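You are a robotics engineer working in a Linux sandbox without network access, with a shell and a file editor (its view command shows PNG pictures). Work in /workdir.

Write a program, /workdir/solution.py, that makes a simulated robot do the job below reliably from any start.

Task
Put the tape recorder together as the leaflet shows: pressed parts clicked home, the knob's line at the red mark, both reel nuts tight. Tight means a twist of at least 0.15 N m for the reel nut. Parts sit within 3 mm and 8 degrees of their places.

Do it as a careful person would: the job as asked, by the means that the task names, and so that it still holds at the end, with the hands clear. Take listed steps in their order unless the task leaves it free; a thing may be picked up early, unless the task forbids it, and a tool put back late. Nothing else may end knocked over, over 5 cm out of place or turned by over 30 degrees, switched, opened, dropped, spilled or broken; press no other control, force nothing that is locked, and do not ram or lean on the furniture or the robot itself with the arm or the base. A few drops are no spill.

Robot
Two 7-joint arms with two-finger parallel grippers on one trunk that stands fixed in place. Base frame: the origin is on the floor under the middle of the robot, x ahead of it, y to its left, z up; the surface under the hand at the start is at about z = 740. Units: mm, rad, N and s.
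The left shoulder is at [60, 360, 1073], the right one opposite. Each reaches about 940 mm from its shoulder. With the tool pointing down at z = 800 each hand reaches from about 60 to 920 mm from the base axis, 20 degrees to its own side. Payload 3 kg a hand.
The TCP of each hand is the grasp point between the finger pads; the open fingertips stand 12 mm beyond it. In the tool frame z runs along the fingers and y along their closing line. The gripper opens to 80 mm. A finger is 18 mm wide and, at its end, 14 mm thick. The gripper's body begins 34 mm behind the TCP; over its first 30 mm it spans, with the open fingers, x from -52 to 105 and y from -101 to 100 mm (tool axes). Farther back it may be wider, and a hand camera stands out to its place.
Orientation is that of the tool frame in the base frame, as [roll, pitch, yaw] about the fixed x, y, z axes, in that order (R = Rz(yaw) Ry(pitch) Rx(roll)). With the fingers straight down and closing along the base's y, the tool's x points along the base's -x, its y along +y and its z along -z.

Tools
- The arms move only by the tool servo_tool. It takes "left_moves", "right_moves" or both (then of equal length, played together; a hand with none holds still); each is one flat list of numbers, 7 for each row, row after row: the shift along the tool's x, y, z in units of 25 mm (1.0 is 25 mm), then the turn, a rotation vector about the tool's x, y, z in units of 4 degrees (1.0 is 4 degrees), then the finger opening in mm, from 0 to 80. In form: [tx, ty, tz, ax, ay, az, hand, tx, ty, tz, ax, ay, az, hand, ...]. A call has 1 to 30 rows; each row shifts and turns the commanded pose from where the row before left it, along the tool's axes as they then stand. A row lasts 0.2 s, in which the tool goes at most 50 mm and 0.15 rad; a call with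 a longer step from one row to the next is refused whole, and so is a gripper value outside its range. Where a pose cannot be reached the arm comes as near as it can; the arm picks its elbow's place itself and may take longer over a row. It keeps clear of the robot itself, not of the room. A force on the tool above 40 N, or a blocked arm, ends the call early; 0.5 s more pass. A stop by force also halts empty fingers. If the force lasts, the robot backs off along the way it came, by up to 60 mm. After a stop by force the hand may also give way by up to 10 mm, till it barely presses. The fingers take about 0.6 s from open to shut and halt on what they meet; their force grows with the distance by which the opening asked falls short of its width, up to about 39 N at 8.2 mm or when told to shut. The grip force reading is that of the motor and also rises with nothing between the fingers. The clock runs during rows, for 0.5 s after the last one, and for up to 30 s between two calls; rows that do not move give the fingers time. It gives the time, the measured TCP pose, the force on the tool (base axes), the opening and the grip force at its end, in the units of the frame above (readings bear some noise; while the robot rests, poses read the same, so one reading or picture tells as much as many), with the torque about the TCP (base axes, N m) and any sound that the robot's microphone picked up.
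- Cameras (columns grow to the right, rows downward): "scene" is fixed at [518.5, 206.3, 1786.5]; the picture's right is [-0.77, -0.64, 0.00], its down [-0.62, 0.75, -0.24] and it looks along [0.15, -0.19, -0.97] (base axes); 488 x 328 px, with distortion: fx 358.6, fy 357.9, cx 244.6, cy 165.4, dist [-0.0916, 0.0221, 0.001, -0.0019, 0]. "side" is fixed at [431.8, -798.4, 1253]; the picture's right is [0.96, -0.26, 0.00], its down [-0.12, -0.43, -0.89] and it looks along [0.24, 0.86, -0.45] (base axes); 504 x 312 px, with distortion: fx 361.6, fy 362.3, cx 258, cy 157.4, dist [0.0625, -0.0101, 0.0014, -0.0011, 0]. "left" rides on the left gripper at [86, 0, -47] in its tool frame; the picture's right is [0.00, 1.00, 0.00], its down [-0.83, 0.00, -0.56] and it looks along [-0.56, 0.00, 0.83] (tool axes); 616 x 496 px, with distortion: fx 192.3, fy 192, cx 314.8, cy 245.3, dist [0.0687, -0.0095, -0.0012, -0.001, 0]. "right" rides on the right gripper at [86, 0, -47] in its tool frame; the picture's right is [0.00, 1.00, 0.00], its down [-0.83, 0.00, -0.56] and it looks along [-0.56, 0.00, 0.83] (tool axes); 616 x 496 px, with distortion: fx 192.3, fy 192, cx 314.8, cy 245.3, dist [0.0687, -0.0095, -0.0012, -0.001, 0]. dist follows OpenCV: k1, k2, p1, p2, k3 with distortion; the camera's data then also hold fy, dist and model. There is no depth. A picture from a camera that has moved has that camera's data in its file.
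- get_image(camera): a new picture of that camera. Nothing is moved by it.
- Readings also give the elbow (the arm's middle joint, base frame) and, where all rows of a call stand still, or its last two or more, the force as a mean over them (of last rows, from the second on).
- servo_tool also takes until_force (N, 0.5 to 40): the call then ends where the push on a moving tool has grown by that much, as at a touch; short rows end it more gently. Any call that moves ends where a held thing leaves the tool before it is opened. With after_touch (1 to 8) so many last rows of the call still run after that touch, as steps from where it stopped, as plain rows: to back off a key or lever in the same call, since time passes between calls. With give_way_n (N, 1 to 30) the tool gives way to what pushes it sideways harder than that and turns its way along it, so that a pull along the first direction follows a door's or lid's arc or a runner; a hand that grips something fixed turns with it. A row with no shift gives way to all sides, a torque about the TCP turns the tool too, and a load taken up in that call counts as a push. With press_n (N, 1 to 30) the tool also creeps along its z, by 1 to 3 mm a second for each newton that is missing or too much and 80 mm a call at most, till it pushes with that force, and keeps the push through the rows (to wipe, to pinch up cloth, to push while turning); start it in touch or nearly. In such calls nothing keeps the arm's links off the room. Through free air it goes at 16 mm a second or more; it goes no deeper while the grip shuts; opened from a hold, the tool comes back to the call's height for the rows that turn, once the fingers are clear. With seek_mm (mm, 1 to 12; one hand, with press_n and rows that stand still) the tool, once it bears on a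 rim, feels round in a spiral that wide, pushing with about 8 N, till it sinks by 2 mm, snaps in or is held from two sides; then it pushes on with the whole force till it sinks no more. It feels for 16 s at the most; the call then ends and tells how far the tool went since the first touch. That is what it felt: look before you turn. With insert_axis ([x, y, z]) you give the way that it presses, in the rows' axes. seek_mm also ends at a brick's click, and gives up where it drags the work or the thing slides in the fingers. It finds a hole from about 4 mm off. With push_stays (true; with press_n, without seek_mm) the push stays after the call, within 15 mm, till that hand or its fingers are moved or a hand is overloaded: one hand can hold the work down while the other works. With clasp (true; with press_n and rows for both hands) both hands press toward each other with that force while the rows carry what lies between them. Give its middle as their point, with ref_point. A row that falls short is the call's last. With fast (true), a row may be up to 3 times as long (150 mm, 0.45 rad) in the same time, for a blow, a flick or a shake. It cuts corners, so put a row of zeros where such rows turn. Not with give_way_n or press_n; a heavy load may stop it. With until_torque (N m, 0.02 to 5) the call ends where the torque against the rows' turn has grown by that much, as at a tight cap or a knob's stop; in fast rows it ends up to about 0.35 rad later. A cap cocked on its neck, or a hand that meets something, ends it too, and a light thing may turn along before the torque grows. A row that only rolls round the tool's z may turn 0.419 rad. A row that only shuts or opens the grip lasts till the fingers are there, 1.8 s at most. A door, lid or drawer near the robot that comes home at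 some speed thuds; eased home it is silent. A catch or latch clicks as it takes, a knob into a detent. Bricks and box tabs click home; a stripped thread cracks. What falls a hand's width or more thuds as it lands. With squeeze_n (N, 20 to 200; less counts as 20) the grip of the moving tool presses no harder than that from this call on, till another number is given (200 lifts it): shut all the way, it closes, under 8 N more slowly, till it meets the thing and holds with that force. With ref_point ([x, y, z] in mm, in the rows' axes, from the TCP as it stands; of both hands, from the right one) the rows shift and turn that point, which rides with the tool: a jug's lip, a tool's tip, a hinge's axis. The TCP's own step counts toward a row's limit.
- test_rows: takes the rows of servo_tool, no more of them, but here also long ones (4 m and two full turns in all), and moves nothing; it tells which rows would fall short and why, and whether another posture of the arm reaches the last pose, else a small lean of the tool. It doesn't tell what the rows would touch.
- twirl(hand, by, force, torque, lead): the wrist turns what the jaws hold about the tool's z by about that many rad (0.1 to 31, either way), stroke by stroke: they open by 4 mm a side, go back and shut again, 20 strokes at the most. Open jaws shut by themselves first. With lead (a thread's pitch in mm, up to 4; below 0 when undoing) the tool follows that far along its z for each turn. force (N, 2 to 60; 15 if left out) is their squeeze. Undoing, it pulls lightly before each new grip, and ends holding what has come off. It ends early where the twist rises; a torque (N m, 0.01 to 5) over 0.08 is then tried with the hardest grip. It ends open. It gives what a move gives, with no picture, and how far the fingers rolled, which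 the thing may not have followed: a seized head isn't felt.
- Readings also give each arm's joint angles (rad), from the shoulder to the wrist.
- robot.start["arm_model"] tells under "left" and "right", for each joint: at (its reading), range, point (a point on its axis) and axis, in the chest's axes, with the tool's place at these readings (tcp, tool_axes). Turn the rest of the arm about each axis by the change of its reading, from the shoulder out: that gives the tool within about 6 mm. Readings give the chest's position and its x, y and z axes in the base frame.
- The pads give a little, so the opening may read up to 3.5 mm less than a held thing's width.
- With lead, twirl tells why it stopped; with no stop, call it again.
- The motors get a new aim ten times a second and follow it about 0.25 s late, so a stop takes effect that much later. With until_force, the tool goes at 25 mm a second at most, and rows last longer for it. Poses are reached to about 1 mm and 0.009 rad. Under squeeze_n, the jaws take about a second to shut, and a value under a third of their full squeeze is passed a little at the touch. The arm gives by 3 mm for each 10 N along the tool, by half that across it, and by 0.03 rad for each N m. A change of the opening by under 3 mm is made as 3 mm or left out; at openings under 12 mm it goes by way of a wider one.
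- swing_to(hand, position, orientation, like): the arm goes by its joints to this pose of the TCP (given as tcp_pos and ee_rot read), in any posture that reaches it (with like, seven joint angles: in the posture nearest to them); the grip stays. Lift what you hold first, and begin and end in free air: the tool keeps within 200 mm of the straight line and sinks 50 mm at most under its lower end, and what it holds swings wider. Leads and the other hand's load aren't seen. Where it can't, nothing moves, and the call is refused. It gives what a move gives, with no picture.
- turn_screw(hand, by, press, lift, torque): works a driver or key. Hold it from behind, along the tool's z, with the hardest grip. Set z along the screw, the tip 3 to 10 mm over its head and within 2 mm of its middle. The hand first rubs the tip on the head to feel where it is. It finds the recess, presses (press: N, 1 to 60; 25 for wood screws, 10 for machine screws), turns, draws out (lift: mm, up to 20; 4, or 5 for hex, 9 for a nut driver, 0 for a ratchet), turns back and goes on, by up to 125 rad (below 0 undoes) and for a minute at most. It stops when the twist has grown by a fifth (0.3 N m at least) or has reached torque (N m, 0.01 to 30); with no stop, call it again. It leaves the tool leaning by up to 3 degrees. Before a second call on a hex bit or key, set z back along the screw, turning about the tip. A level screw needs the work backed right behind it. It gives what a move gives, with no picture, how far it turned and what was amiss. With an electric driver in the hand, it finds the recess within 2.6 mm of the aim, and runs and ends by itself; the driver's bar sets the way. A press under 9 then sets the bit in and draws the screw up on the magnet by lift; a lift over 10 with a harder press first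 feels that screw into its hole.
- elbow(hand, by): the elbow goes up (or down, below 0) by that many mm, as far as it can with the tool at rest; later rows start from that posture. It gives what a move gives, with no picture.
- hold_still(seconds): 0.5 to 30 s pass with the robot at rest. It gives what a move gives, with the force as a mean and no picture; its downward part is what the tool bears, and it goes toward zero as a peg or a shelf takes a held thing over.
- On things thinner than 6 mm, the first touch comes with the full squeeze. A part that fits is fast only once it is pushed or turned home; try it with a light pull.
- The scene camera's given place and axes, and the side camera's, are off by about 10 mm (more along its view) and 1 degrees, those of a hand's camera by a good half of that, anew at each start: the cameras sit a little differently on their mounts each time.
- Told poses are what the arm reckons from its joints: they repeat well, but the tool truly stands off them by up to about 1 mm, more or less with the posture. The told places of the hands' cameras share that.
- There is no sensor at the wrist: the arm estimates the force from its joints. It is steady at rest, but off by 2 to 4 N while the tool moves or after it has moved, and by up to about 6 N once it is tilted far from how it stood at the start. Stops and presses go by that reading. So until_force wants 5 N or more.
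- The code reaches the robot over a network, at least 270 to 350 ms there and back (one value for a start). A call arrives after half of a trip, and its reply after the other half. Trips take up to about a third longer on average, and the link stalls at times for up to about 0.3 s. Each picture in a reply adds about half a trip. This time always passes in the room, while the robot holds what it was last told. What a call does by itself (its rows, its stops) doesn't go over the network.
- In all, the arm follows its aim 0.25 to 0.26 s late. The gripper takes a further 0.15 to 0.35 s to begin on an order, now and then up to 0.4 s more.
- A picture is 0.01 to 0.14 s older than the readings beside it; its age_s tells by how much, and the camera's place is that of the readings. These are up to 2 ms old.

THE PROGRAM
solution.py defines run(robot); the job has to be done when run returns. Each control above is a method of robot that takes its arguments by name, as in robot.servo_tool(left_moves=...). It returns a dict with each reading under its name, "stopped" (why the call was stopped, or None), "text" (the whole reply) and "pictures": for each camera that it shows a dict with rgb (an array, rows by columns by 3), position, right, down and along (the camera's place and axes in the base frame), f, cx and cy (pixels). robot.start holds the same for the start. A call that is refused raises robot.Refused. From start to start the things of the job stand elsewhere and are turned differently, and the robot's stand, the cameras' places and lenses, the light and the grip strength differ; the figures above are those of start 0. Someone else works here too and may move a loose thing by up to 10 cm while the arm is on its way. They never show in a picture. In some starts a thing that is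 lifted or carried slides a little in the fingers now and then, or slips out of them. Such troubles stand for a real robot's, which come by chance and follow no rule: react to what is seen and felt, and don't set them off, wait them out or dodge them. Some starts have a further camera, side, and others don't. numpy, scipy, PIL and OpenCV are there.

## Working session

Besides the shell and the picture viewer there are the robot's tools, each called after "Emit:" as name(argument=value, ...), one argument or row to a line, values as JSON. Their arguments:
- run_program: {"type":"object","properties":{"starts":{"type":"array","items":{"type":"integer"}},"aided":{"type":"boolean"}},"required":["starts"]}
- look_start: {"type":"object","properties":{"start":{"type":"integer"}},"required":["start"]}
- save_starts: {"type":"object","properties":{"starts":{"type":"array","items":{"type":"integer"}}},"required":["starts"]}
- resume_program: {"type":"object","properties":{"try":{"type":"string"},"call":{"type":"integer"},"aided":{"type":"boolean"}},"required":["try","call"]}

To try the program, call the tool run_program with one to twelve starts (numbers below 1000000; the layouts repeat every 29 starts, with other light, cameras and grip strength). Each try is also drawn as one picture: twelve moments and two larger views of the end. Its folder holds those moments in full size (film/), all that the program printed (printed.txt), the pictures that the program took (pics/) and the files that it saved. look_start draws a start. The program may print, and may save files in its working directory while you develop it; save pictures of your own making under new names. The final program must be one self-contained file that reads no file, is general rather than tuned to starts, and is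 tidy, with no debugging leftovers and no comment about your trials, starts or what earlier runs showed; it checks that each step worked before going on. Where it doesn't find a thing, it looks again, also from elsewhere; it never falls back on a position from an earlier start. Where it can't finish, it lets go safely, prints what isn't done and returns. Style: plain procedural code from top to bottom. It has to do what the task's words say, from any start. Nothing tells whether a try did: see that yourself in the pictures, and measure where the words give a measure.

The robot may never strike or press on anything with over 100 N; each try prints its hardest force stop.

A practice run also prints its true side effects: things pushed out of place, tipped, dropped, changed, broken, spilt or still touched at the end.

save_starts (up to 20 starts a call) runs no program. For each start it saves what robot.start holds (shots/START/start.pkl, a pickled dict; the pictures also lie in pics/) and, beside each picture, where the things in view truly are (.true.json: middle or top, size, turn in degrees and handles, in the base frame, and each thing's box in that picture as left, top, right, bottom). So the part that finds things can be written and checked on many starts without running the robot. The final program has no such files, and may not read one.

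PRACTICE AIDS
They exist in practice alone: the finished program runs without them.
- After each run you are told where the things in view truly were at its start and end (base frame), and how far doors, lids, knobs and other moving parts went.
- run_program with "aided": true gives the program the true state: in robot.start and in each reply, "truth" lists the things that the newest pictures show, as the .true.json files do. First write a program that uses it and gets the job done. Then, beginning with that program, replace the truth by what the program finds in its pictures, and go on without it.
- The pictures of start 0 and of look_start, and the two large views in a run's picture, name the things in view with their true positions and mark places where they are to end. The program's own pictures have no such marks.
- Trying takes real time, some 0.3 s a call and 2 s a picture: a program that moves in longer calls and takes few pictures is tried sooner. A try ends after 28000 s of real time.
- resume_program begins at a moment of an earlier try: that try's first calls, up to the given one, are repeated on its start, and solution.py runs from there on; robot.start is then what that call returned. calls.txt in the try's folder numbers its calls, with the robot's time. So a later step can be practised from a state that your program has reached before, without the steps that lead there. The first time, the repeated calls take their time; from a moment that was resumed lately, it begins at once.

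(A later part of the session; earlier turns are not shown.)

```bash
cd /workdir && ls && ls dev runs && cat dev/base.py && cat solution.py | tail -60
```

```text
dev
pics
runs
shots
solution.py
start0
dev:
base.py
cal009.npz
calib0.py
cam.py
crops.py
feat.py
m.png
m2.png
mont.py
truthtab.py

runs:
003_start0
004_start0
005_start0
006_start0
007_start0
008_start0
009_start0
010_start0
import numpy as np, cv2, time
from scipy.spatial.transform import Rotation as Rot
L='left';Rr='right'
SH={L:np.array([60,360,1073.]),Rr:np.array([60,-360,1073.])}
class S: pass
CMD={}
def rot(yaw=0., pitch=0.):
    return Rot.from_euler('ZY',[yaw,-pitch],degrees=True).as_matrix()@np.diag([-1.,1,-1])
def pose(h):
    return np.array(S.r[h+'_tcp_pos'],float), Rot.from_euler('xyz',S.r[h+'_ee_rot']).as_matrix()
def yaw_of(R,near):
    a=np.degrees(np.arctan2(-R[0,1],R[1,1])); return near+(a-near+180)%360-180
def sync(h,g=None):
    p,R=pose(h); old=CMD.get(h)
    if old: near=old['yaw']
    else:
        az=np.degrees(np.arctan2(*(p-SH[h])[1::-1])); near=az+np.degrees(S.r[h+'_joint angles'][6])*(1 if h==L else -1)
    CMD[h]=dict(p=p,R=R,yaw=yaw_of(R,near),g=old['g'] if old else (80 if S.r[h+'_grip_force']<5 and S.r[h+'_grip_width']>79 else (0 if S.r[h+'_grip_force']>10 else S.r[h+'_grip_width'])))
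    if g is not None: CMD[h]['g']=g
def init(robot):
    S.robot=robot;S.r=robot.start;sync(L);sync(Rr)
def rows_to(h,p1,yaw=None,pitch=None,g=None,step=40.,n=None):
    c=CMD[h]; p1=np.array(p1,float)
    if yaw is None: yaw=c['yaw']
    if g is None: g=c['g']
    T0=Rot.from_matrix(rot(c['yaw']).T@c['R'])
    T1=T0 if pitch is None else Rot.from_matrix(rot(0).T@rot(0,pitch))
    dT=(T0.inv()*T1).as_rotvec()
    if n is None: n=max(1,int(np.ceil(max(np.linalg.norm(p1-c['p'])/step,np.hypot(np.radians(yaw-c['yaw']),np.linalg.norm(dT))/0.135))))
    rows=[];p,R=c['p'],c['R']
    for i in range(1,n+1):
        s=i/n; q=c['p']+s*(p1-c['p']); Q=rot(c['yaw']+s*(yaw-c['yaw']))@(T0*Rot.from_rotvec(dT*s)).as_matrix()
        rows.append([*(R.T@(q-p)/25),*(Rot.from_matrix(R.T@Q).as_rotvec(degrees=True)/4),g]); p,R=q,Q
    CMD[h]=dict(p=p,R=R,yaw=yaw,g=g)
    return rows
def show(tag,h):
    r=S.r
    extra=[l for l in r['text'].split('\n') if not l.startswith(('time','left_','right_','chest','left joints','right joints','stops so','truth'))]
    print(tag,h[0],'t',r['time'],'p',r[h+'_tcp_pos'],'rot',r[h+'_ee_rot'],'F',r[h+'_force'],'T',r[h+'_ft_torque'],'w',r[h+'_grip_width'],r[h+'_grip_force'],*extra)
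def play(rows,tag='',**kw):
    n=max(len(r) for r in rows.values())
    for h,r in rows.items():
        while len(r)<n: r.append([0]*6+[r[-1][6]])
    for i in range(0,n,30):
        S.r=S.robot.servo_tool(**{h+'_moves':[float(v) for row in r[i:i+30] for v in row] for h,r in rows.items()},**kw)
        if S.r['stopped'] or 'out of reach' in S.r['text'] or 'press_n' in kw:
            for h in ((L,Rr) if S.r['stopped'] else rows): sync(h)
            break
    for h in rows: show(tag,h)
def go(h,p,yaw=None,pitch=None,g=None,step=40.,**kw):
    play({h:rows_to(h,p,yaw,pitch,g,step)},'go %s'%np.round(p,1),**kw)
def via(h,*way,**kw):
    play({h:[r for w in way for r in rows_to(h,*w)]},'via %s'%np.round(way[-1][0],1),**kw)
def grip(h,g,**kw):
    CMD[h]['g']=g; play({h:[[0]*6+[g]]},'grip %s'%g,**kw)
def pic(c):
    r=S.robot.get_image(camera=c); S.truth=r.get('truth'); return r['pictures'][c]
def fine(h,p,tol=0.35,tries=6):
    p=np.array(p,float)
    for i in range(tries):
        e=p-pose(h)[0]
        if np.linalg.norm(e[:2])<tol: break
        go(h,CMD[h]['p']+e*0.8)

def shift2(d,n,g=None):
    play({h:rows_to(h,CMD[h]['p']+d,g=g,n=n) for h in (L,Rr)},'both %s'%d)
def take(h,xy,yaw,w,pitch=0,z=753.7,up=830):
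    via(h,([*CMD[h]['p'][:2],max(up,CMD[h]['p'][2])],),([*xy,up],yaw,pitch,min(80,w+16)))
    via(h,([*xy,z+15],),([*xy,z],None,None,None,8)); fine(h,[*xy,z],0.5); grip(h,0)
def put(h,xy,yaw,w,z=753.7,up=790):
    via(h,([*CMD[h]['p'][:2],up],None,None,None,15),([*xy,up],yaw),([*xy,z+8],None,None,None,15),([*xy,z+.3],None,None,None,4)); grip(h,min(80,w+12))
    go(h,[*xy,850])
    r=S.r
    extra=[l for l in r['text'].split('\n') if not l.startswith(('time','left_','right_','chest','left joints','right joints','stops so','truth'))]
    print(tag,h[0],'t',r['time'],'p',r[h+'_tcp_pos'],'rot',r[h+'_ee_rot'],'F',r[h+'_force'],'T',r[h+'_ft_torque'],'w',r[h+'_grip_width'],r[h+'_grip_force'],*extra)
def play(rows,tag='',**kw):
    n=max(len(r) for r in rows.values())
    for h,r in rows.items():
        while len(r)<n: r.append([0]*6+[r[-1][6]])
    for i in range(0,n,30):
        S.r=S.robot.servo_tool(**{h+'_moves':[float(v) for row in r[i:i+30] for v in row] for h,r in rows.items()},**kw)
        if S.r['stopped'] or 'out of reach' in S.r['text'] or 'press_n' in kw:
            for h in ((L,Rr) if S.r['stopped'] else rows): sync(h)
            break
    for h in rows: show(tag,h)
def go(h,p,yaw=None,pitch=None,g=None,step=40.,**kw):
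    play({h:rows_to(h,p,yaw,pitch,g,step)},'go %s'%np.round(p,1),**kw)
def via(h,*way,**kw):
    play({h:[r for w in way for r in rows_to(h,*w)]},'via %s'%np.round(way[-1][0],1),**kw)
def grip(h,g,**kw):
    CMD[h]['g']=g; play({h:[[0]*6+[g]]},'grip %s'%g,**kw)
def pic(c):
    r=S.robot.get_image(camera=c); S.truth=r.get('truth'); return r['pictures'][c]
def fine(h,p,tol=0.35,tries=6):
    p=np.array(p,float)
    for i in range(tries):
        e=p-pose(h)[0]
        if np.linalg.norm(e[:2])<tol: break
        go(h,CMD[h]['p']+e*0.8)

def shift2(d,n,g=None):
    play({h:rows_to(h,CMD[h]['p']+d,g=g,n=n) for h in (L,Rr)},'both %s'%d)
def take(h,xy,yaw,w,pitch=0,z=753.7,up=830):
    via(h,([*CMD[h]['p'][:2],max(up,CMD[h]['p'][2])],),([*xy,up],yaw,pitch,min(80,w+16)))
    via(h,([*xy,z+15],),([*xy,z],None,None,None,8)); fine(h,[*xy,z],0.5); grip(h,0)
def put(h,xy,yaw,w,z=753.7,up=790):
    via(h,([*CMD[h]['p'][:2],up],None,None,None,15),([*xy,up],yaw),([*xy,z+8],None,None,None,15),([*xy,z+.3],None,None,None,4)); grip(h,min(80,w+12))
    go(h,[*xy,850])
def run(robot):
    init(robot)
    def inspect(h,xy,yaw,w,z=754):
        o=Rr if h==L else L; s=1 if h==L else -1
        go(o,[620,-300*s,1000],0,0,80)
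        take(h,xy,yaw,w,up=900); pic(h)
        via(h,([*xy,930],None,None,None,15),([620,160*s,930],-90*s,80))
        if S.r['stopped']: return
        via(o,([620,-200*s,1000],90*s,56,80),([620,-60*s,1000],))
        go(h,[620,-50*s,955]); pic(o)
        go(h,[620,-50*s,935],None,90); pic(o)
        go(h,[620,-30*s,940],None,50); pic(o)
        play({h:rows_to(h,[620,250*s,930],yaw,0),o:rows_to(o,[620,-250*s,1000])})
        put(h,xy,yaw,w,up=850)
    inspect(L,(651,276),0,48)
    go(L,[620,300,950])
    go(L,[800,255,900],0,0,80); pic(L)
    go(L,[620,300,950])
    inspect(Rr,(600,-280),0,22)
    go(Rr,[780,-277,900],0,0,80)
    go(Rr,[790,-277,860],90,0); pic(Rr)
    go(Rr,[830,-277,800],0,8); pic(Rr)
    go(Rr,[780,-277,765],0,8); pic(Rr)
    go(Rr,[780,-277,900],0,0,80)
```

```bash
cd /workdir && cat dev/cam.py dev/calib0.py dev/truthtab.py dev/mont.py dev/crops.py
```

```text
import numpy as np, cv2, json
def load(path):
    c=json.load(open(path.replace('.png','.json')))
    for k in ('position','right','down','along','dist'): c[k]=np.array(c[k],float)
    c['rgb']=cv2.imread(path)[:,:,::-1].copy()
    return c
def K(c): return np.array([[c['f'],0,c['cx']],[0,c['fy'],c['cy']],[0,0,1.]])
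def Rc(c): return np.array([c['right'],c['down'],c['along']])
def rays(c,uv):
    uv=np.array(uv,float).reshape(-1,1,2)
    n=cv2.undistortPointsIter(uv,K(c),c['dist'],None,None,(3,50,1e-9)).reshape(-1,2)
    return np.c_[n,np.ones(len(n))]@Rc(c)
def on_z(c,uv,z):
    r=rays(c,uv); return c['position']+r*((z-c['position'][2])/r[:,2])[:,None]
def proj(c,P):
    P=np.array(P,float); q=(P-c['position'])@Rc(c).T
    x=q[...,0]/q[...,2]; y=q[...,1]/q[...,2]; r2=x*x+y*y
    k1,k2,p1,p2,k3=c['dist']; s=1+k1*r2+k2*r2**2+k3*r2**3
    return np.stack([c['f']*(x*s+2*p1*x*y+p2*(r2+2*x*x))+c['cx'],c['fy']*(y*s+p1*(r2+2*y*y)+2*p2*x*y)+c['cy']],-1)
def warp(c,o,ex,ey,w,h,interp=cv2.INTER_CUBIC):
    g=np.array(o)+np.arange(w)[None,:,None]*np.array(ex)+np.arange(h)[:,None,None]*np.array(ey)
    m=proj(c,g).astype(np.float32)
    return cv2.remap(c['rgb'],m[...,0],m[...,1],interp)
def tri(cs,uvs):
    A=np.zeros((3,3));b=np.zeros(3)
    for c,uv in zip(cs,uvs):
        r=rays(c,uv)[0];r/=np.linalg.norm(r);M=np.eye(3)-np.outer(r,r);A+=M;b+=M@c['position']
    return np.linalg.solve(A,b)
from cam import *
import glob,re,sys
from scipy.spatial.transform import Rotation as Rot
from scipy.optimize import least_squares
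from scipy.ndimage import map_coordinates
D='../runs/009_start0/'
lines=[l for l in open(D+'printed.txt')]
def corrected(c,d):
    c=dict(c); R=Rc(c); c['position']=c['position']+d[:3]@R
    R=Rot.from_rotvec(d[3:]/100).as_matrix().T@R
    c['right'],c['down'],c['along']=R; return c
def deck_pts(q,uv,h=0):
    a=np.radians(q[2]); ex=np.array([np.cos(a),np.sin(a),0]); ey=np.array([-np.sin(a),np.cos(a),0])
    uv=np.array(uv,float)
    return np.array([q[0],q[1],q[3]+h])+uv[...,:1]*ex+uv[...,1:2]*ey
def edges(c,q,W,H,half):
    img=cv2.GaussianBlur(c['rgb'].astype(np.float32),(0,0),0.7); ch=img[...,2]-0.5*img[...,0]
    out=[]
    for k,(ax,sg) in enumerate(((0,1),(0,-1),(1,1),(1,-1))):
        t=np.arange(-[H,W][ax]/2+6,[H,W][ax]/2-5,4.); uv=np.zeros((len(t),2)); uv[:,ax]=sg*[W,H][ax]/2; uv[:,1-ax]=t
        P=deck_pts(q,uv); ok=((P-c['position'])@c['along']>0.45*np.linalg.norm(P-c['position'],axis=1)); uv=uv[ok]
        if not len(uv): continue
        e=np.eye(2); p=proj(c,deck_pts(q,uv)); tg=proj(c,deck_pts(q,uv+e[1-ax]))-p; o=proj(c,deck_pts(q,uv+sg*e[ax]))-p
        n=np.c_[tg[:,1],-tg[:,0]]; n/=np.linalg.norm(n,axis=1)[:,None]; n*=np.sign((n*o).sum(1))[:,None]
        s=np.arange(-half-2,half+2.01,0.25); g=p[:,None]+s[None,:,None]*n[:,None]
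        v=map_coordinates(ch,[g[...,1],g[...,0]],order=3,mode='nearest'); dv=v[:,:-8]-v[:,8:]; i=dv.argmax(1)
        for j in range(len(p)):
            if 4<i[j]<dv.shape[1]-5 and dv[j,i[j]]>12 and 5<p[j,0]<610 and 5<p[j,1]<(305 if abs(p[j,0]-315)>60 else 420):
                w=np.clip(dv[j,i[j]-4:i[j]+5]-0.5*dv[j,i[j]],0,None); a,b,cc=dv[j,i[j]-2],dv[j,i[j]],dv[j,i[j]+2]
                off=s[i[j]+4]+0.5*0.5*(a-cc)/(a-2*b+cc)
                out.append((*(p[j]+off*n[j]),ax,sg,abs((n[j]*o[j]).sum())))
    return np.array(out).reshape(-1,5)
def resid(c,q,W,H,E):
    if not len(E): return np.zeros(0)
    P=on_z(c,E[:,:2],q[3])[:,:2]-q[:2]; a=np.radians(q[2]); uv=P@np.array([[np.cos(a),-np.sin(a)],[np.sin(a),np.cos(a)]])
    ax=E[:,2].astype(int); return (uv[np.arange(len(E)),ax]*E[:,3]-np.where(ax==0,W,H)/2)*E[:,4]
if __name__=='__main__':
  res={}
  for h in ('left','right'):
    fs=sorted(glob.glob(D+f'pics/*_{h}.png'))[1:]; cs=[load(f) for f in fs]
    gl=[l for l in lines if l.startswith('go') and f'] {h[0]} t' in l][-19:-1] if h=='right' else None
    if gl:
        for l,c in list(zip(gl,cs))[:8]:
            p=np.array(eval(re.search(r' p (\[.*?\])',l)[1])); R=Rot.from_euler('xyz',eval(re.search(r'rot (\[.*?\])',l)[1])).as_matrix()
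            print(np.round(R.T@(c['position']-p),2),np.round(R.T@c['along'],4))
    x=np.r_[np.zeros(6),738,4,-91,810,284,214]
    for half in (18,8,3,2):
        Es=[edges(corrected(c,x[:6]),x[6:10],x[10],x[11],half) for c in cs]
        f=lambda x:np.concatenate([resid(corrected(c,x[:6]),x[6:10],x[10],x[11],E) for c,E in zip(cs,Es)])
        r=least_squares(f,x,loss='cauchy',f_scale=max(0.4,half/8)); x=r.x
        print(h,np.round(x,2),len(r.fun),np.median(abs(r.fun)).round(3))
    for f,c,E in zip(fs,cs,Es):
        cc=corrected(c,x[:6]); r=least_squares(lambda d:np.r_[resid(cc,x[6:10]+d,x[10],x[11],E),d*[.1,.1,.3,.3]],np.zeros(4),loss='cauchy',f_scale=.4)
        print(f[-13:],np.round(c['position']),len(E),np.round(r.x,2),np.median(abs(r.fun)).round(2))
    res[h]=x
  np.savez('cal009.npz',**res)
import json,glob,pickle
for s in range(29):
    th={}
    for f in glob.glob(f'shots/{s}/pics/*.true.json'):
        for t in json.load(open(f))['things']:
            th[(t['name'],tuple(t['centre']))]=t
    d=pickle.load(open(f'shots/{s}/start.pkl','rb'))
    print('START',s,list(d['pictures']),len(th),d['left_tcp_pos'],d['right_tcp_pos'],d['chest position'])
    print('   ','; '.join(f"{k[0]} {k[1][0]:.0f},{k[1][1]:.0f},{k[1][2]:.0f} y{t['yaw']:.0f}"+(f" t{t['tilt']}" if t['tilt'] else '')+(f" {t['size']}" if s<0 else '') for k,t in sorted(th.items())))
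import sys,cv2,numpy as np,glob
# mont.py dir cols scale x0 y0 x1 y1 names...
d=sys.argv[1]; cols=int(sys.argv[2]); s=float(sys.argv[3]); x0,y0,x1,y1=map(int,sys.argv[4:8])
fs=[]
for n in sys.argv[8:]: fs+=sorted(glob.glob(f'{d}/{n}.png'))
ims=[]
for f in fs:
    i=cv2.imread(f); c=np.zeros((max(y1,i.shape[0]),max(x1,i.shape[1]),3),np.uint8); c[:i.shape[0],:i.shape[1]]=i
    i=cv2.resize(c[y0:y1,x0:x1],None,fx=s,fy=s,interpolation=cv2.INTER_CUBIC if s>1 else cv2.INTER_AREA)
    cv2.putText(i,f.split('/')[-1][:-4],(3,14),0,0.5,(0,255,255),1); ims.append(i)
while len(ims)%cols: ims.append(ims[0]*0)
cv2.imwrite('/workdir/dev/m.png',np.vstack([np.hstack(ims[i:i+cols]) for i in range(0,len(ims),cols)]))
import sys,cv2,numpy as np
# crops.py dir cols size(out px) name:x:y:half[:gamma] ...
d=sys.argv[1]; cols=int(sys.argv[2]); S=int(sys.argv[3]); ims=[]
for a in sys.argv[4:]:
    t=a.split(':'); i=cv2.imread(f'{d}/{t[0]}.png'); x,y,h=map(float,t[1:4]); g=float(t[4]) if len(t)>4 else 1.
    s=S/(2*h); M=np.array([[s,0,S/2-s*x],[0,s,S/2-s*y]])
    o=cv2.warpAffine(i,M,(S,S),flags=cv2.INTER_CUBIC)
    o=(255*(o/255.)**g).astype(np.uint8)
    cv2.putText(o,a,(3,14),0,0.45,(0,255,255),1); ims.append(o)
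while len(ims)%cols: ims.append(ims[0]*0)
cv2.imwrite('/workdir/dev/m.png',np.vstack([np.hstack(ims[i:i+cols]) for i in range(0,len(ims),cols)]))
```

```bash
cd /workdir && python3 dev/truthtab.py; tail -30 runs/010_start0/printed.txt | cut -c1-260; ls runs/010_start0 runs/010_start0/pics
```

```text
START 0 ['scene', 'right', 'left', 'side'] 16 [475.1, 224.0, 1031.3] [599.7, -173.4, 1059.9] [0.1, -0.0, 1072.9]
    empty reel 804,255,746 y-88; full reel 833,-277,746 y-97; guide roller 591,158,747 y-150; guide roller 685,209,747 y65; head block 691,136,749 y115; head cover 618,30,752 y-6; pinch roller 558,324,747 y-41; reel nut 581,-195,748 y108; reel nut 607,220,748 y66; reel platter 691,-43,745 y-36; reel platter 703,-215,745 y-100; roller cap 687,-301,746 y-9; roller cap 691,-346,746 y77; roller cap 710,18,746 y180; speed knob 582,-42,748 y68; tape recorder 866,5,792 y-90
START 1 ['scene', 'right', 'left', 'side'] 16 [585.1, 225.9, 1083.1] [585.3, -237.0, 1012.2] [0.0, 0.1, 1073.0]
    empty reel 799,283,746 y-74; full reel 838,-261,746 y-91; guide roller 564,141,747 y-174; guide roller 626,254,747 y-25; head block 616,112,749 y-74; head cover 726,-293,752 y-157; pinch roller 600,316,747 y28; reel nut 590,-270,748 y162; reel nut 674,248,748 y142; reel platter 620,-167,745 y149; reel platter 687,-28,745 y81; roller cap 692,-224,746 y145; roller cap 697,49,746 y-88; roller cap 764,-174,746 y-102; speed knob 698,-167,748 y93; tape recorder 883,26,792 y-97
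START 2 ['scene', 'right', 'left', 'side'] 16 [607.9, 178.2, 1011.4] [602.0, -296.8, 1109.2] [0.0, 0.0, 1073.0]
    empty reel 854,265,746 y-92; full reel 902,-296,746 y3; guide roller 582,185,747 y104; guide roller 602,263,747 y146; head block 704,55,749 y64; head cover 648,206,752 y-5; pinch roller 742,214,747 y46; reel nut 621,-242,748 y68; reel nut 664,293,748 y-22; reel platter 612,95,745 y50; reel platter 631,5,745 y-62; roller cap 711,-68,746 y-124; roller cap 733,-262,746 y81; roller cap 805,-262,746 y101; speed knob 676,-127,748 y55; tape recorder 858,-31,792 y-94
START 3 ['scene', 'right', 'left', 'side'] 16 [502.6, 196.8, 1096.2] [482.3, -230.1, 1076.4] [-0.1, 0.0, 1072.9]
    empty reel 780,247,746 y-85; full reel 854,-268,746 y-25; guide roller 661,162,747 y30; guide roller 724,142,747 y-75; head block 618,297,749 y146; head cover 645,13,752 y167; pinch roller 601,170,747 y-22; reel nut 675,303,748 y-83; reel nut 709,-279,748 y128; reel platter 710,-109,745 y-80; reel platter 931,247,745 y119; roller cap 659,-51,746 y59; roller cap 727,26,746 y-19; roller cap 730,-226,746 y-169; speed knob 718,-29,748 y-111; tape recorder 871,13,792 y-90
START 4 ['scene', 'right', 'left', 'side'] 16 [607.0, 265.1, 1022.9] [453.9, -267.1, 1108.4] [-0.1, -0.2, 1073.0]
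    empty reel 808,298,746 y-29; full reel 883,-265,746 y-85; guide roller 589,306,747 y175; guide roller 703,-54,747 y2; head block 671,10,749 y-93; head cover 576,35,752 y-92; pinch roller 582,165,747 y158; reel nut 606,231,748 y136; reel nut 745,-285,748 y58; reel platter 650,-113,745 y74; reel platter 671,151,745 y-100; roller cap 617,-321,746 y-40; roller cap 643,-253,746 y91; roller cap 693,72,746 y-78; speed knob 626,2,748 y-42; tape recorder 876,8,792 y-98
START 5 ['scene', 'right', 'left', 'side'] 16 [560.6, 342.0, 1017.2] [554.5, -241.6, 1023.8] [-0.0, 0.1, 1073.0]
    empty reel 749,368,746 y177; full reel 830,-227,746 y-122; guide roller 646,380,747 y155; guide roller 755,248,747 y-53; head block 633,157,749 y81; head cover 702,154,752 y-130; pinch roller 605,-110,747 y83; reel nut 602,-185,748 y-71; reel nut 640,319,748 y113; reel platter 601,49,745 y105; reel platter 899,307,745 y148; roller cap 651,-168,746 y-136; roller cap 684,5,746 y-18; roller cap 696,-266,746 y-168; speed knob 712,-136,748 y31; tape recorder 864,65,792 y-89
START 6 ['scene', 'right', 'left', 'side'] 16 [589.6, 271.5, 1059.0] [514.8, -211.1, 1029.2] [0.0, 0.0, 1072.9]
    empty reel 825,217,746 y66; full reel 827,-303,746 y-65; guide roller 715,229,747 y44; guide roller 729,90,747 y-157; head block 689,-148,749 y-84; head cover 610,-251,752 y-132; pinch roller 653,274,747 y149; reel nut 661,215,748 y-55; reel nut 664,-363,748 y-17; reel platter 623,-94,745 y34; reel platter 642,123,745 y124; roller cap 685,-65,746 y17; roller cap 690,-28,746 y-42; roller cap 696,-264,746 y-87; speed knob 594,-161,748 y110; tape recorder 882,-29,792 y-91
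START 7 ['scene', 'right', 'left', 'side'] 16 [494.3, 191.3, 1052.2] [498.5, -279.0, 1021.3] [0.0, 0.0, 1073.2]
    empty reel 885,208,746 y-86; full reel 738,-322,746 y-176; guide roller 596,141,747 y164; guide roller 658,-126,747 y10; head block 625,279,749 y-34; head cover 584,-145,752 y130; pinch roller 700,-39,747 y-39; reel nut 623,-276,748 y115; reel nut 732,272,748 y132; reel platter 675,201,745 y-115; reel platter 676,70,745 y-140; roller cap 687,-171,746 y157; roller cap 712,-112,746 y-105; roller cap 733,-154,746 y-109; speed knob 600,-40,748 y-177; tape recorder 879,-55,792 y92
START 8 ['scene', 'right', 'left', 'side'] 16 [569.6, 282.7, 1100.7] [548.5, -214.9, 1044.3] [-0.1, 0.0, 1073.0]
    empty reel 808,358,746 y-90; full reel 870,-140,746 y-155; guide roller 676,86,747 y-10; guide roller 723,152,747 y-104; head block 640,226,749 y-80; head cover 742,-206,752 y-57; pinch roller 617,398,747 y99; reel nut 692,338,748 y-132; reel nut 714,-100,748 y76; reel platter 610,322,745 y-110; reel platter 649,-83,745 y-74; roller cap 597,132,746 y-75; roller cap 651,-206,746 y22; roller cap 713,247,746 y-58; speed knob 635,96,748 y-106; tape recorder 894,115,792 y-88
START 9 ['scene', 'right', 'left', 'side'] 16 [523.0, 176.7, 1079.8] [493.1, -345.7, 1039.3] [0.1, -0.0, 1072.8]
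    empty reel 787,201,746 y-152; full reel 832,-313,746 y-137; guide roller 656,-55,747 y-81; guide roller 699,-37,747 y-149; head block 602,-1,749 y87; head cover 625,-303,752 y155; pinch roller 628,243,747 y-141; reel nut 664,175,748 y141; reel nut 703,-108,748 y160; reel platter 614,-204,745 y86; reel platter 688,47,745 y22; roller cap 615,-94,746 y-163; roller cap 659,-123,746 y-110; roller cap 703,-359,746 y-105; speed knob 706,-207,748 y135; tape recorder 858,-48,792 y-91
START 10 ['scene', 'right', 'left', 'side'] 16 [636.5, 279.6, 1034.5] [642.4, -259.6, 1092.0] [-0.0, 0.1, 1073.0]
    empty reel 821,314,746 y-94; full reel 785,-180,746 y-102; guide roller 614,261,747 y176; guide roller 633,366,747 y51; head block 567,350,749 y-68; head cover 631,28,752 y-115; pinch roller 659,93,747 y178; reel nut 631,-259,748 y-19; reel nut 652,292,748 y-179; reel platter 628,-82,745 y74; reel platter 666,186,745 y14; roller cap 579,-142,746 y121; roller cap 703,37,746 y-93; roller cap 886,-136,746 y84; speed knob 554,-46,748 y88; tape recorder 851,79,792 y-93
START 11 ['scene', 'right', 'left', 'side'] 16 [634.4, 293.7, 1110.0] [550.6, -204.8, 1015.5] [-0.1, -0.1, 1073.0]
    empty reel 825,353,746 y161; full reel 854,-146,746 y151; guide roller 589,374,747 y19; guide roller 682,-39,747 y24; head block 698,152,749 y125; head cover 674,328,752 y-24; pinch roller 585,256,747 y2; reel nut 635,413,748 y155; reel nut 666,-93,748 y177; reel platter 665,26,745 y-84; reel platter 665,226,745 y104; roller cap 612,126,746 y145; roller cap 640,-201,746 y-32; roller cap 718,-118,746 y-16; speed knob 575,53,748 y-90; tape recorder 886,106,792 y-88
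START 12 ['scene', 'right', 'left', 'side'] 16 [642.3, 198.8, 1090.4] [491.3, -252.8, 1023.8] [-0.1, 0.1, 1073.0]
    empty reel 861,277,746 y-82; full reel 797,-211,746 y-83; guide roller 591,281,747 y-14; guide roller 662,126,747 y128; head block 602,-51,749 y-156; head cover 592,88,752 y163; pinch roller 675,5,747 y-37; reel nut 618,-190,748 y-37; reel nut 746,324,748 y169; reel platter 661,199,745 y172; reel platter 722,-93,745 y-90; roller cap 600,-239,746 y-13; roller cap 678,-195,746 y-151; roller cap 706,82,746 y123; speed knob 585,-127,748 y-159; tape recorder 876,19,792 y-90
START 13 ['scene', 'right', 'left', 'side'] 16 [539.9, 228.3, 1047.8] [582.2, -213.9, 1045.8] [0.0, 0.1, 1073.0]
    empty reel 705,282,746 y-9; full reel 788,-243,746 y64; guide roller 568,209,747 y10; guide roller 597,321,747 y-45; head block 660,28,749 y169; head cover 593,58,752 y-62; pinch roller 568,168,747 y-60; reel nut 595,255,748 y-70; reel nut 614,-258,748 y-76; reel platter 612,-50,745 y-171; reel platter 642,152,745 y35; roller cap 617,-320,746 y-57; roller cap 668,74,746 y160; roller cap 694,-62,746 y61; speed knob 669,-169,748 y58; tape recorder 843,7,792 y-87
START 14 ['scene', 'right', 'left', 'side'] 16 [630.7, 267.0, 1091.2] [562.3, -263.2, 1056.4] [0.1, -0.1, 1073.0]
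    empty reel 789,301,746 y25; full reel 853,-217,746 y-85; guide roller 645,185,747 y119; guide roller 712,99,747 y-97; head block 614,-178,749 y75; head cover 691,-27,752 y-85; pinch roller 736,-166,747 y125; reel nut 670,-224,748 y70; reel nut 672,326,748 y-116; reel platter 593,-262,745 y-85; reel platter 626,97,745 y124; roller cap 616,-39,746 y-69; roller cap 690,-288,746 y17; roller cap 718,62,746 y-140; speed knob 713,-109,748 y-111; tape recorder 872,49,792 y-94
START 15 ['scene', 'right', 'left', 'side'] 16 [605.7, 304.6, 1021.1] [605.4, -273.5, 1012.3] [-0.0, 0.0, 1072.9]
    empty reel 884,258,746 y177; full reel 808,-279,746 y-118; guide roller 753,233,747 y-54; guide roller 780,293,747 y54; head block 592,3,749 y24; head cover 672,-31,752 y83; pinch roller 628,217,747 y175; reel nut 632,-286,748 y-93; reel nut 642,308,748 y-46; reel platter 678,82,745 y27; reel platter 691,-150,745 y-92; roller cap 625,-175,746 y-54; roller cap 683,-230,746 y-153; roller cap 700,243,746 y157; speed knob 586,-53,748 y-48; tape recorder 862,1,792 y-94
START 16 ['scene', 'right', 'left', 'side'] 16 [574.9, 231.5, 1050.0] [472.6, -202.3, 1037.3] [-0.0, 0.1, 1072.9]
    empty reel 826,271,746 y137; full reel 857,-264,746 y-130; guide roller 690,171,747 y157; guide roller 718,12,747 y36; head block 672,-55,749 y14; head cover 594,-125,752 y1; pinch roller 636,181,747 y26; reel nut 610,260,748 y16; reel nut 698,-205,748 y-39; reel platter 621,-305,745 y92; reel platter 685,88,745 y118; roller cap 579,37,746 y-29; roller cap 606,-175,746 y2; roller cap 665,-3,746 y166; speed knob 613,-54,748 y-99; tape recorder 855,10,792 y-90
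START 17 ['scene', 'right', 'left', 'side'] 16 [496.3, 217.1, 1092.6] [555.9, -174.5, 1037.9] [0.0, 0.0, 1073.0]
    empty reel 874,251,746 y-99; full reel 844,-281,746 y-101; guide roller 615,286,747 y1; guide roller 690,256,747 y-101; head block 682,80,749 y8; head cover 600,105,752 y-72; pinch roller 566,356,747 y164; reel nut 728,-248,748 y-100; reel nut 747,258,748 y-14; reel platter 640,-47,745 y-102; reel platter 691,157,745 y-43; roller cap 593,-276,746 y161; roller cap 603,-139,746 y167; roller cap 666,-266,746 y-141; speed knob 632,20,748 y-65; tape recorder 868,9,792 y-87
START 18 ['scene', 'right', 'left', 'side'] 16 [651.9, 248.2, 1029.6] [525.7, -258.9, 1111.2] [-0.1, -0.0, 1072.9]
    empty reel 793,206,746 y-91; full reel 815,-267,746 y-88; guide roller 675,239,747 y123; guide roller 676,68,747 y-113; head block 684,15,749 y-163; head cover 609,-349,752 y-13; pinch roller 678,143,747 y-88; reel nut 618,220,748 y-30; reel nut 803,-376,748 y76; reel platter 602,-5,745 y23; reel platter 657,-247,745 y-126; roller cap 652,-156,746 y-125; roller cap 683,-63,746 y21; roller cap 695,-185,746 y163; speed knob 708,-104,748 y-74; tape recorder 873,-31,792 y-89
START 19 ['scene', 'right', 'left', 'side'] 16 [483.7, 193.3, 1080.7] [605.0, -296.2, 1013.2] [-0.0, -0.1, 1073.0]
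    empty reel 842,249,746 y-1; full reel 879,-252,746 y7; guide roller 687,32,747 y33; guide roller 702,210,747 y-31; head block 713,-70,749 y7; head cover 657,-82,752 y-88; pinch roller 705,332,747 y6; reel nut 588,-300,748 y31; reel nut 702,256,748 y46; reel platter 631,157,745 y-124; reel platter 710,-174,745 y-94; roller cap 671,-22,746 y148; roller cap 697,-259,746 y144; roller cap 760,-319,746 y49; speed knob 634,44,748 y113; tape recorder 899,19,792 y-90
START 20 ['scene', 'right', 'left', 'side'] 16 [604.9, 205.4, 1075.3] [535.6, -243.4, 1044.4] [-0.1, -0.1, 1073.0]
    empty reel 803,319,746 y85; full reel 869,-187,746 y-118; guide roller 660,-155,747 y-162; guide roller 676,297,747 y-51; head block 605,238,749 y173; head cover 718,47,752 y72; pinch roller 590,85,747 y-156; reel nut 699,235,748 y-158; reel nut 710,-90,748 y-60; reel platter 632,-10,745 y119; reel platter 674,389,745 y-115; roller cap 588,-70,746 y-106; roller cap 642,167,746 y-70; roller cap 722,164,746 y-31; speed knob 684,-212,748 y139; tape recorder 899,78,792 y-84
START 21 ['scene', 'right', 'left', 'side'] 16 [579.9, 268.7, 1119.1] [598.0, -262.3, 1091.0] [-0.0, -0.1, 1073.0]
    empty reel 934,233,746 y77; full reel 774,-274,746 y-11; guide roller 600,34,747 y169; guide roller 655,73,747 y-139; head block 704,265,749 y6; head cover 696,-15,752 y-139; pinch roller 585,-12,747 y75; reel nut 628,-147,748 y-147; reel nut 816,230,748 y10; reel platter 576,211,745 y-88; reel platter 643,-312,745 y-89; roller cap 596,-78,746 y-135; roller cap 656,215,746 y-74; roller cap 669,-244,746 y120; speed knob 695,-84,748 y143; tape recorder 877,-24,792 y-83
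START 22 ['scene', 'right', 'left', 'side'] 16 [562.2, 193.6, 1069.5] [552.2, -282.4, 1084.1] [0.1, 0.0, 1073.0]
    empty reel 785,326,746 y-91; full reel 776,-223,746 y71; guide roller 624,-43,747 y-44; guide roller 636,355,747 y-129; head block 581,404,749 y164; head cover 683,-12,752 y-31; pinch roller 683,358,747 y156; reel nut 592,-247,748 y-101; reel nut 645,298,748 y-121; reel platter 644,194,745 y92; reel platter 650,116,745 y13; roller cap 606,24,746 y171; roller cap 632,-189,746 y-128; roller cap 809,-114,746 y97; speed knob 574,-63,748 y-40; tape recorder 867,68,792 y-93
START 23 ['scene', 'right', 'left', 'side'] 16 [491.9, 239.6, 1092.7] [624.9, -173.8, 1071.8] [0.1, -0.0, 1073.0]
    empty reel 835,352,746 y-151; full reel 864,-182,746 y-165; guide roller 594,319,747 y33; guide roller 713,126,747 y0; head block 662,100,749 y98; head cover 612,117,752 y87; pinch roller 734,176,747 y172; reel nut 707,375,748 y-134; reel nut 732,-157,748 y6; reel platter 700,250,745 y-163; reel platter 705,-70,745 y-177; roller cap 582,192,746 y123; roller cap 641,-210,746 y79; roller cap 665,-165,746 y12; speed knob 595,30,748 y125; tape recorder 901,95,792 y-87
START 24 ['scene', 'right', 'left', 'side'] 16 [547.7, 182.2, 1053.7] [567.6, -223.6, 1083.1] [-0.0, 0.0, 1072.8]
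    empty reel 845,273,746 y25; full reel 857,-268,746 y-22; guide roller 633,84,747 y-1; guide roller 696,278,747 y-156; head block 660,28,749 y-7; head cover 688,-134,752 y-113; pinch roller 624,193,747 y129; reel nut 626,-201,748 y93; reel nut 643,261,748 y-94; reel platter 615,351,745 y-74; reel platter 675,-288,745 y96; roller cap 561,-26,746 y66; roller cap 586,-91,746 y114; roller cap 627,-89,746 y133; speed knob 646,-46,748 y-66; tape recorder 852,7,792 y-91
START 25 ['scene', 'right', 'left', 'side'] 16 [592.0, 336.6, 1075.0] [601.1, -154.0, 1058.5] [0.1, 0.1, 1072.8]
    empty reel 775,300,746 y-88; full reel 861,-204,746 y-43; guide roller 722,117,747 y-1; guide roller 827,405,747 y-141; head block 653,-34,749 y-143; head cover 687,-144,752 y15; pinch roller 568,135,747 y-135; reel nut 676,306,748 y178; reel nut 693,-240,748 y-16; reel platter 608,56,745 y7; reel platter 674,178,745 y75; roller cap 573,-53,746 y-117; roller cap 689,119,746 y-103; roller cap 733,77,746 y-55; speed knob 602,-173,748 y-88; tape recorder 880,72,792 y-92
START 26 ['scene', 'right', 'left', 'side'] 16 [481.4, 55.6, 1041.7] [448.0, -370.3, 1016.0] [-0.0, 0.2, 1073.0]
    empty reel 803,178,746 y-88; full reel 795,-375,746 y-105; guide roller 564,133,747 y-35; guide roller 658,-15,747 y-147; head block 714,-51,749 y-78; head cover 642,-283,752 y159; pinch roller 669,75,747 y-33; reel nut 636,137,748 y-106; reel nut 667,-418,748 y148; reel platter 589,-13,745 y-32; reel platter 692,-188,745 y-107; roller cap 608,-435,746 y-120; roller cap 617,-379,746 y45; roller cap 629,-230,746 y-122; speed knob 575,-165,748 y-107; tape recorder 872,-93,792 y-95
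START 27 ['scene', 'right', 'left', 'side'] 16 [526.5, 165.9, 1065.8] [522.2, -266.6, 1034.9] [0.1, 0.3, 1073.0]
    empty reel 832,220,746 y-179; full reel 936,-319,746 y-154; guide roller 659,231,747 y-13; guide roller 694,188,747 y164; head block 707,105,749 y95; head cover 658,-199,752 y140; pinch roller 608,211,747 y50; reel nut 721,245,748 y-60; reel nut 759,-262,748 y-180; reel platter 579,-4,745 y-83; reel platter 603,-314,745 y-169; roller cap 583,71,746 y147; roller cap 723,-386,746 y-59; roller cap 799,-351,746 y-86; speed knob 654,11,748 y-92; tape recorder 873,-44,792 y-89
START 28 ['scene', 'right', 'left', 'side'] 16 [526.1, 355.4, 1050.0] [523.9, -121.1, 1081.9] [0.1, -0.1, 1073.0]
    empty reel 831,320,746 y-16; full reel 838,-226,746 y-4; guide roller 601,197,747 y-98; guide roller 628,307,747 y31; head block 695,225,749 y-26; head cover 635,-199,752 y-93; pinch roller 695,-34,747 y-5; reel nut 637,-129,748 y-173; reel nut 706,311,748 y9; reel platter 696,389,745 y-5; reel platter 698,129,745 y114; roller cap 595,-205,746 y77; roller cap 634,24,746 y-46; roller cap 725,7,746 y-21; speed knob 611,-27,748 y-72; tape recorder 883,67,792 y-93
go [ 620 -300 1000] r t 247.8 p [620.2, -300.1, 1000.5] rot [3.141, 0.007, 3.138] F [0.2, -0.5, 2.2] T [0.1, 0.32, 0.1] w 79.5 0.1
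via [651 276 900] l t 250.6 p [651.3, 278.1, 899.6] rot [-3.14, -0.004, -3.141] F [-0.2, -1.6, 1.2] T [0.12, -0.14, 0.03] w 63.8 0.0
via [651.  276.  753.7] l t 252.7 p [650.9, 277.9, 753.7] rot [3.136, -0.002, -3.14] F [1.6, -1.6, 1.8] T [0.12, -0.14, -0.12] w 63.8 0.1
go [651.1 274.5 753.7] l t 253.7 p [650.9, 276.6, 754.1] rot [3.136, -0.002, -3.14] F [2.0, -1.7, 1.8] T [0.16, -0.11, -0.08] w 63.8 0.2
go [651.2 274.  753.4] l t 254.7 p [651.3, 276.2, 754.1] rot [3.136, -0.002, -3.14] F [1.7, -1.2, 1.6] T [0.11, -0.08, -0.04] w 63.8 0.0
grip 0 l t 256.2 p [651.3, 276.2, 754.0] rot [3.136, -0.002, -3.14] F [1.8, -1.2, 1.5] T [0.11, -0.07, -0.02] w 0.0 28.8
via [620 160 930] l t 263.4 p [620.1, 162.4, 929.8] rot [3.134, 1.395, 1.561] F [1.3, -1.6, -1.4] T [-0.11, -0.24, -0.01] w 0.0 28.8
via [ 620  -60 1000] r t 267.9 p [620.1, -59.6, 999.6] rot [-3.129, 0.979, -1.564] F [0.8, -0.2, 2.4] T [-0.35, 0.06, -0.06] w 79.5 0.0
go [620 -50 955] l t 270.0 p [620.5, -47.9, 954.3] rot [-3.137, 1.393, 1.572] F [0.2, -0.6, -2.3] T [-0.21, -0.18, 0.16] w 0.0 28.6
go [620 -50 935] l t 272.0 p [620.1, -48.1, 934.6] rot [2.548, 1.569, 0.984] F [-0.2, -1.6, -2.0] T [-0.43, -0.31, 0.24] w 0.0 29.1
go [620 -30 940] l t 274.8 p [620.7, -28.0, 939.6] rot [3.14, 0.874, 1.569] F [0.8, -1.1, 0.6] T [-0.02, -0.2, 0.0] w 0.0 29.2
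 l t 278.9 p [619.1, 251.7, 929.7] rot [3.14, -0.004, 3.14] F [0.8, -0.8, 0.1] T [0.16, -0.19, -0.05] w 0.0 28.6
 r t 278.9 p [619.8, -249.6, 999.7] rot [-3.127, 0.979, -1.562] F [1.0, 0.9, -0.6] T [-0.07, 0.27, 0.05] w 79.5 0.0
via [651. 276. 754.] l t 283.0 p [651.7, 278.5, 754.4] rot [3.138, -0.004, -3.137] F [1.3, -1.0, -0.2] T [0.11, -0.1, 0.12] w 0.0 28.5
grip 60 l t 284.6 p [651.7, 278.5, 754.5] rot [3.138, -0.004, -3.137] F [1.3, -1.0, -0.2] T [0.11, -0.1, 0.11] w 60.2 0.1
go [651 276 850] l t 286.1 p [650.9, 278.4, 849.1] rot [3.138, -0.004, -3.137] F [0.2, -0.7, 1.2] T [0.08, -0.11, 0.03] w 60.2 0.0
go [620 300 950] l t 287.6 p [620.2, 302.5, 950.5] rot [3.14, 0.0, -3.137] F [0.9, -1.4, 0.4] T [0.23, -0.19, 0.08] w 60.2 0.1
go [800 255 900] l t 289.5 p [800.6, 257.1, 900.1] rot [3.138, -0.005, -3.137] F [0.7, -1.1, 0.6] T [0.05, -0.16, -0.14] w 80.1 0.0
go [620 300 950] l t 291.9 p [619.9, 302.4, 948.9] rot [3.14, 0.002, -3.136] F [0.9, -1.2, 0.5] T [0.24, -0.01, -0.06] w 80.1 0.0
go [ 620  300 1000] l t 293.1 p [620.1, 301.9, 999.4] rot [3.138, -0.004, -3.136] F [-0.1, -0.5, -0.2] T [-0.14, -0.31, 0.02] w 80.1 0.0
via [ 600 -280  900] r t 297.0 p [600.3, -279.4, 900.0] rot [-3.14, 0.011, 3.136] F [0.3, -0.9, 1.8] T [0.1, 0.15, 0.09] w 37.8 0.0
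via [ 600.  -280.   753.7] r t 299.1 p [601.0, -279.9, 753.9] rot [-3.14, 0.007, 3.14] F [-0.1, -0.4, 1.4] T [-0.07, 0.18, 0.06] w 37.8 0.0
go [ 599.2 -280.1  753.5] r t 300.1 p [600.3, -280.3, 754.0] rot [-3.14, 0.007, 3.14] F [0.1, 0.3, 0.9] T [-0.05, 0.12, 0.02] w 37.8 0.2
grip 0 r t 301.7 p [600.5, -279.9, 753.9] rot [-3.14, 0.007, 3.14] F [0.4, 0.0, 0.7] T [-0.07, 0.15, 0.04] w 20.7 39.0
via [ 620 -160  930] r t 307.0 p [609.4, -228.7, 928.7] rot [-3.137, 0.599, -2.469] F [0.2, 0.6, 1.0] T [-0.11, 0.25, -0.05] w 0.0 30.3 stopped in row 19 (right hand): the held thing left the tool; the commanded pose is now the measured one
go [ 780 -277  900] r t 309.5 p [780.4, -276.9, 899.9] rot [3.14, -0.005, 3.142] F [-0.3, 0.5, 0.2] T [-0.13, 0.12, 0.07] w 79.5 0.0
go [ 790 -277  860] r t 312.8 p [789.8, -277.5, 860.5] rot [-3.139, 0.002, -1.571] F [0.4, 0.1, 0.6] T [-0.02, 0.21, 0.01] w 79.5 0.0
go [ 830 -277  800] r t 316.8 p [830.0, -277.8, 800.3] rot [-3.141, 0.138, 3.138] F [1.2, 1.3, 1.8] T [-0.1, 0.28, -0.11] w 79.5 0.2
go [ 780 -277  765] r t 318.6 p [779.8, -276.8, 766.0] rot [3.141, 0.141, 3.138] F [-0.8, 0.7, 1.9] T [-0.11, -0.08, 0.02] w 79.5 0.1
go [ 780 -277  900] r t 320.8 p [779.5, -277.9, 899.7] rot [-3.14, 0.002, 3.14] F [-0.1, 1.8, 1.8] T [-0.19, 0.16, -0.02] w 79.5 0.0
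runs/010_start0:
calls.txt
film
film.png
pics
printed.txt
solution.py

runs/010_start0/pics:
181_left.json
181_left.png
186_right.json
186_right.png
188_right.json
188_right.png
190_right.json
190_right.png
198_left.json
198_left.png
206_right.json
206_right.png
211_right.json
211_right.png
213_right.json
213_right.png
215_right.json
215_right.png
```

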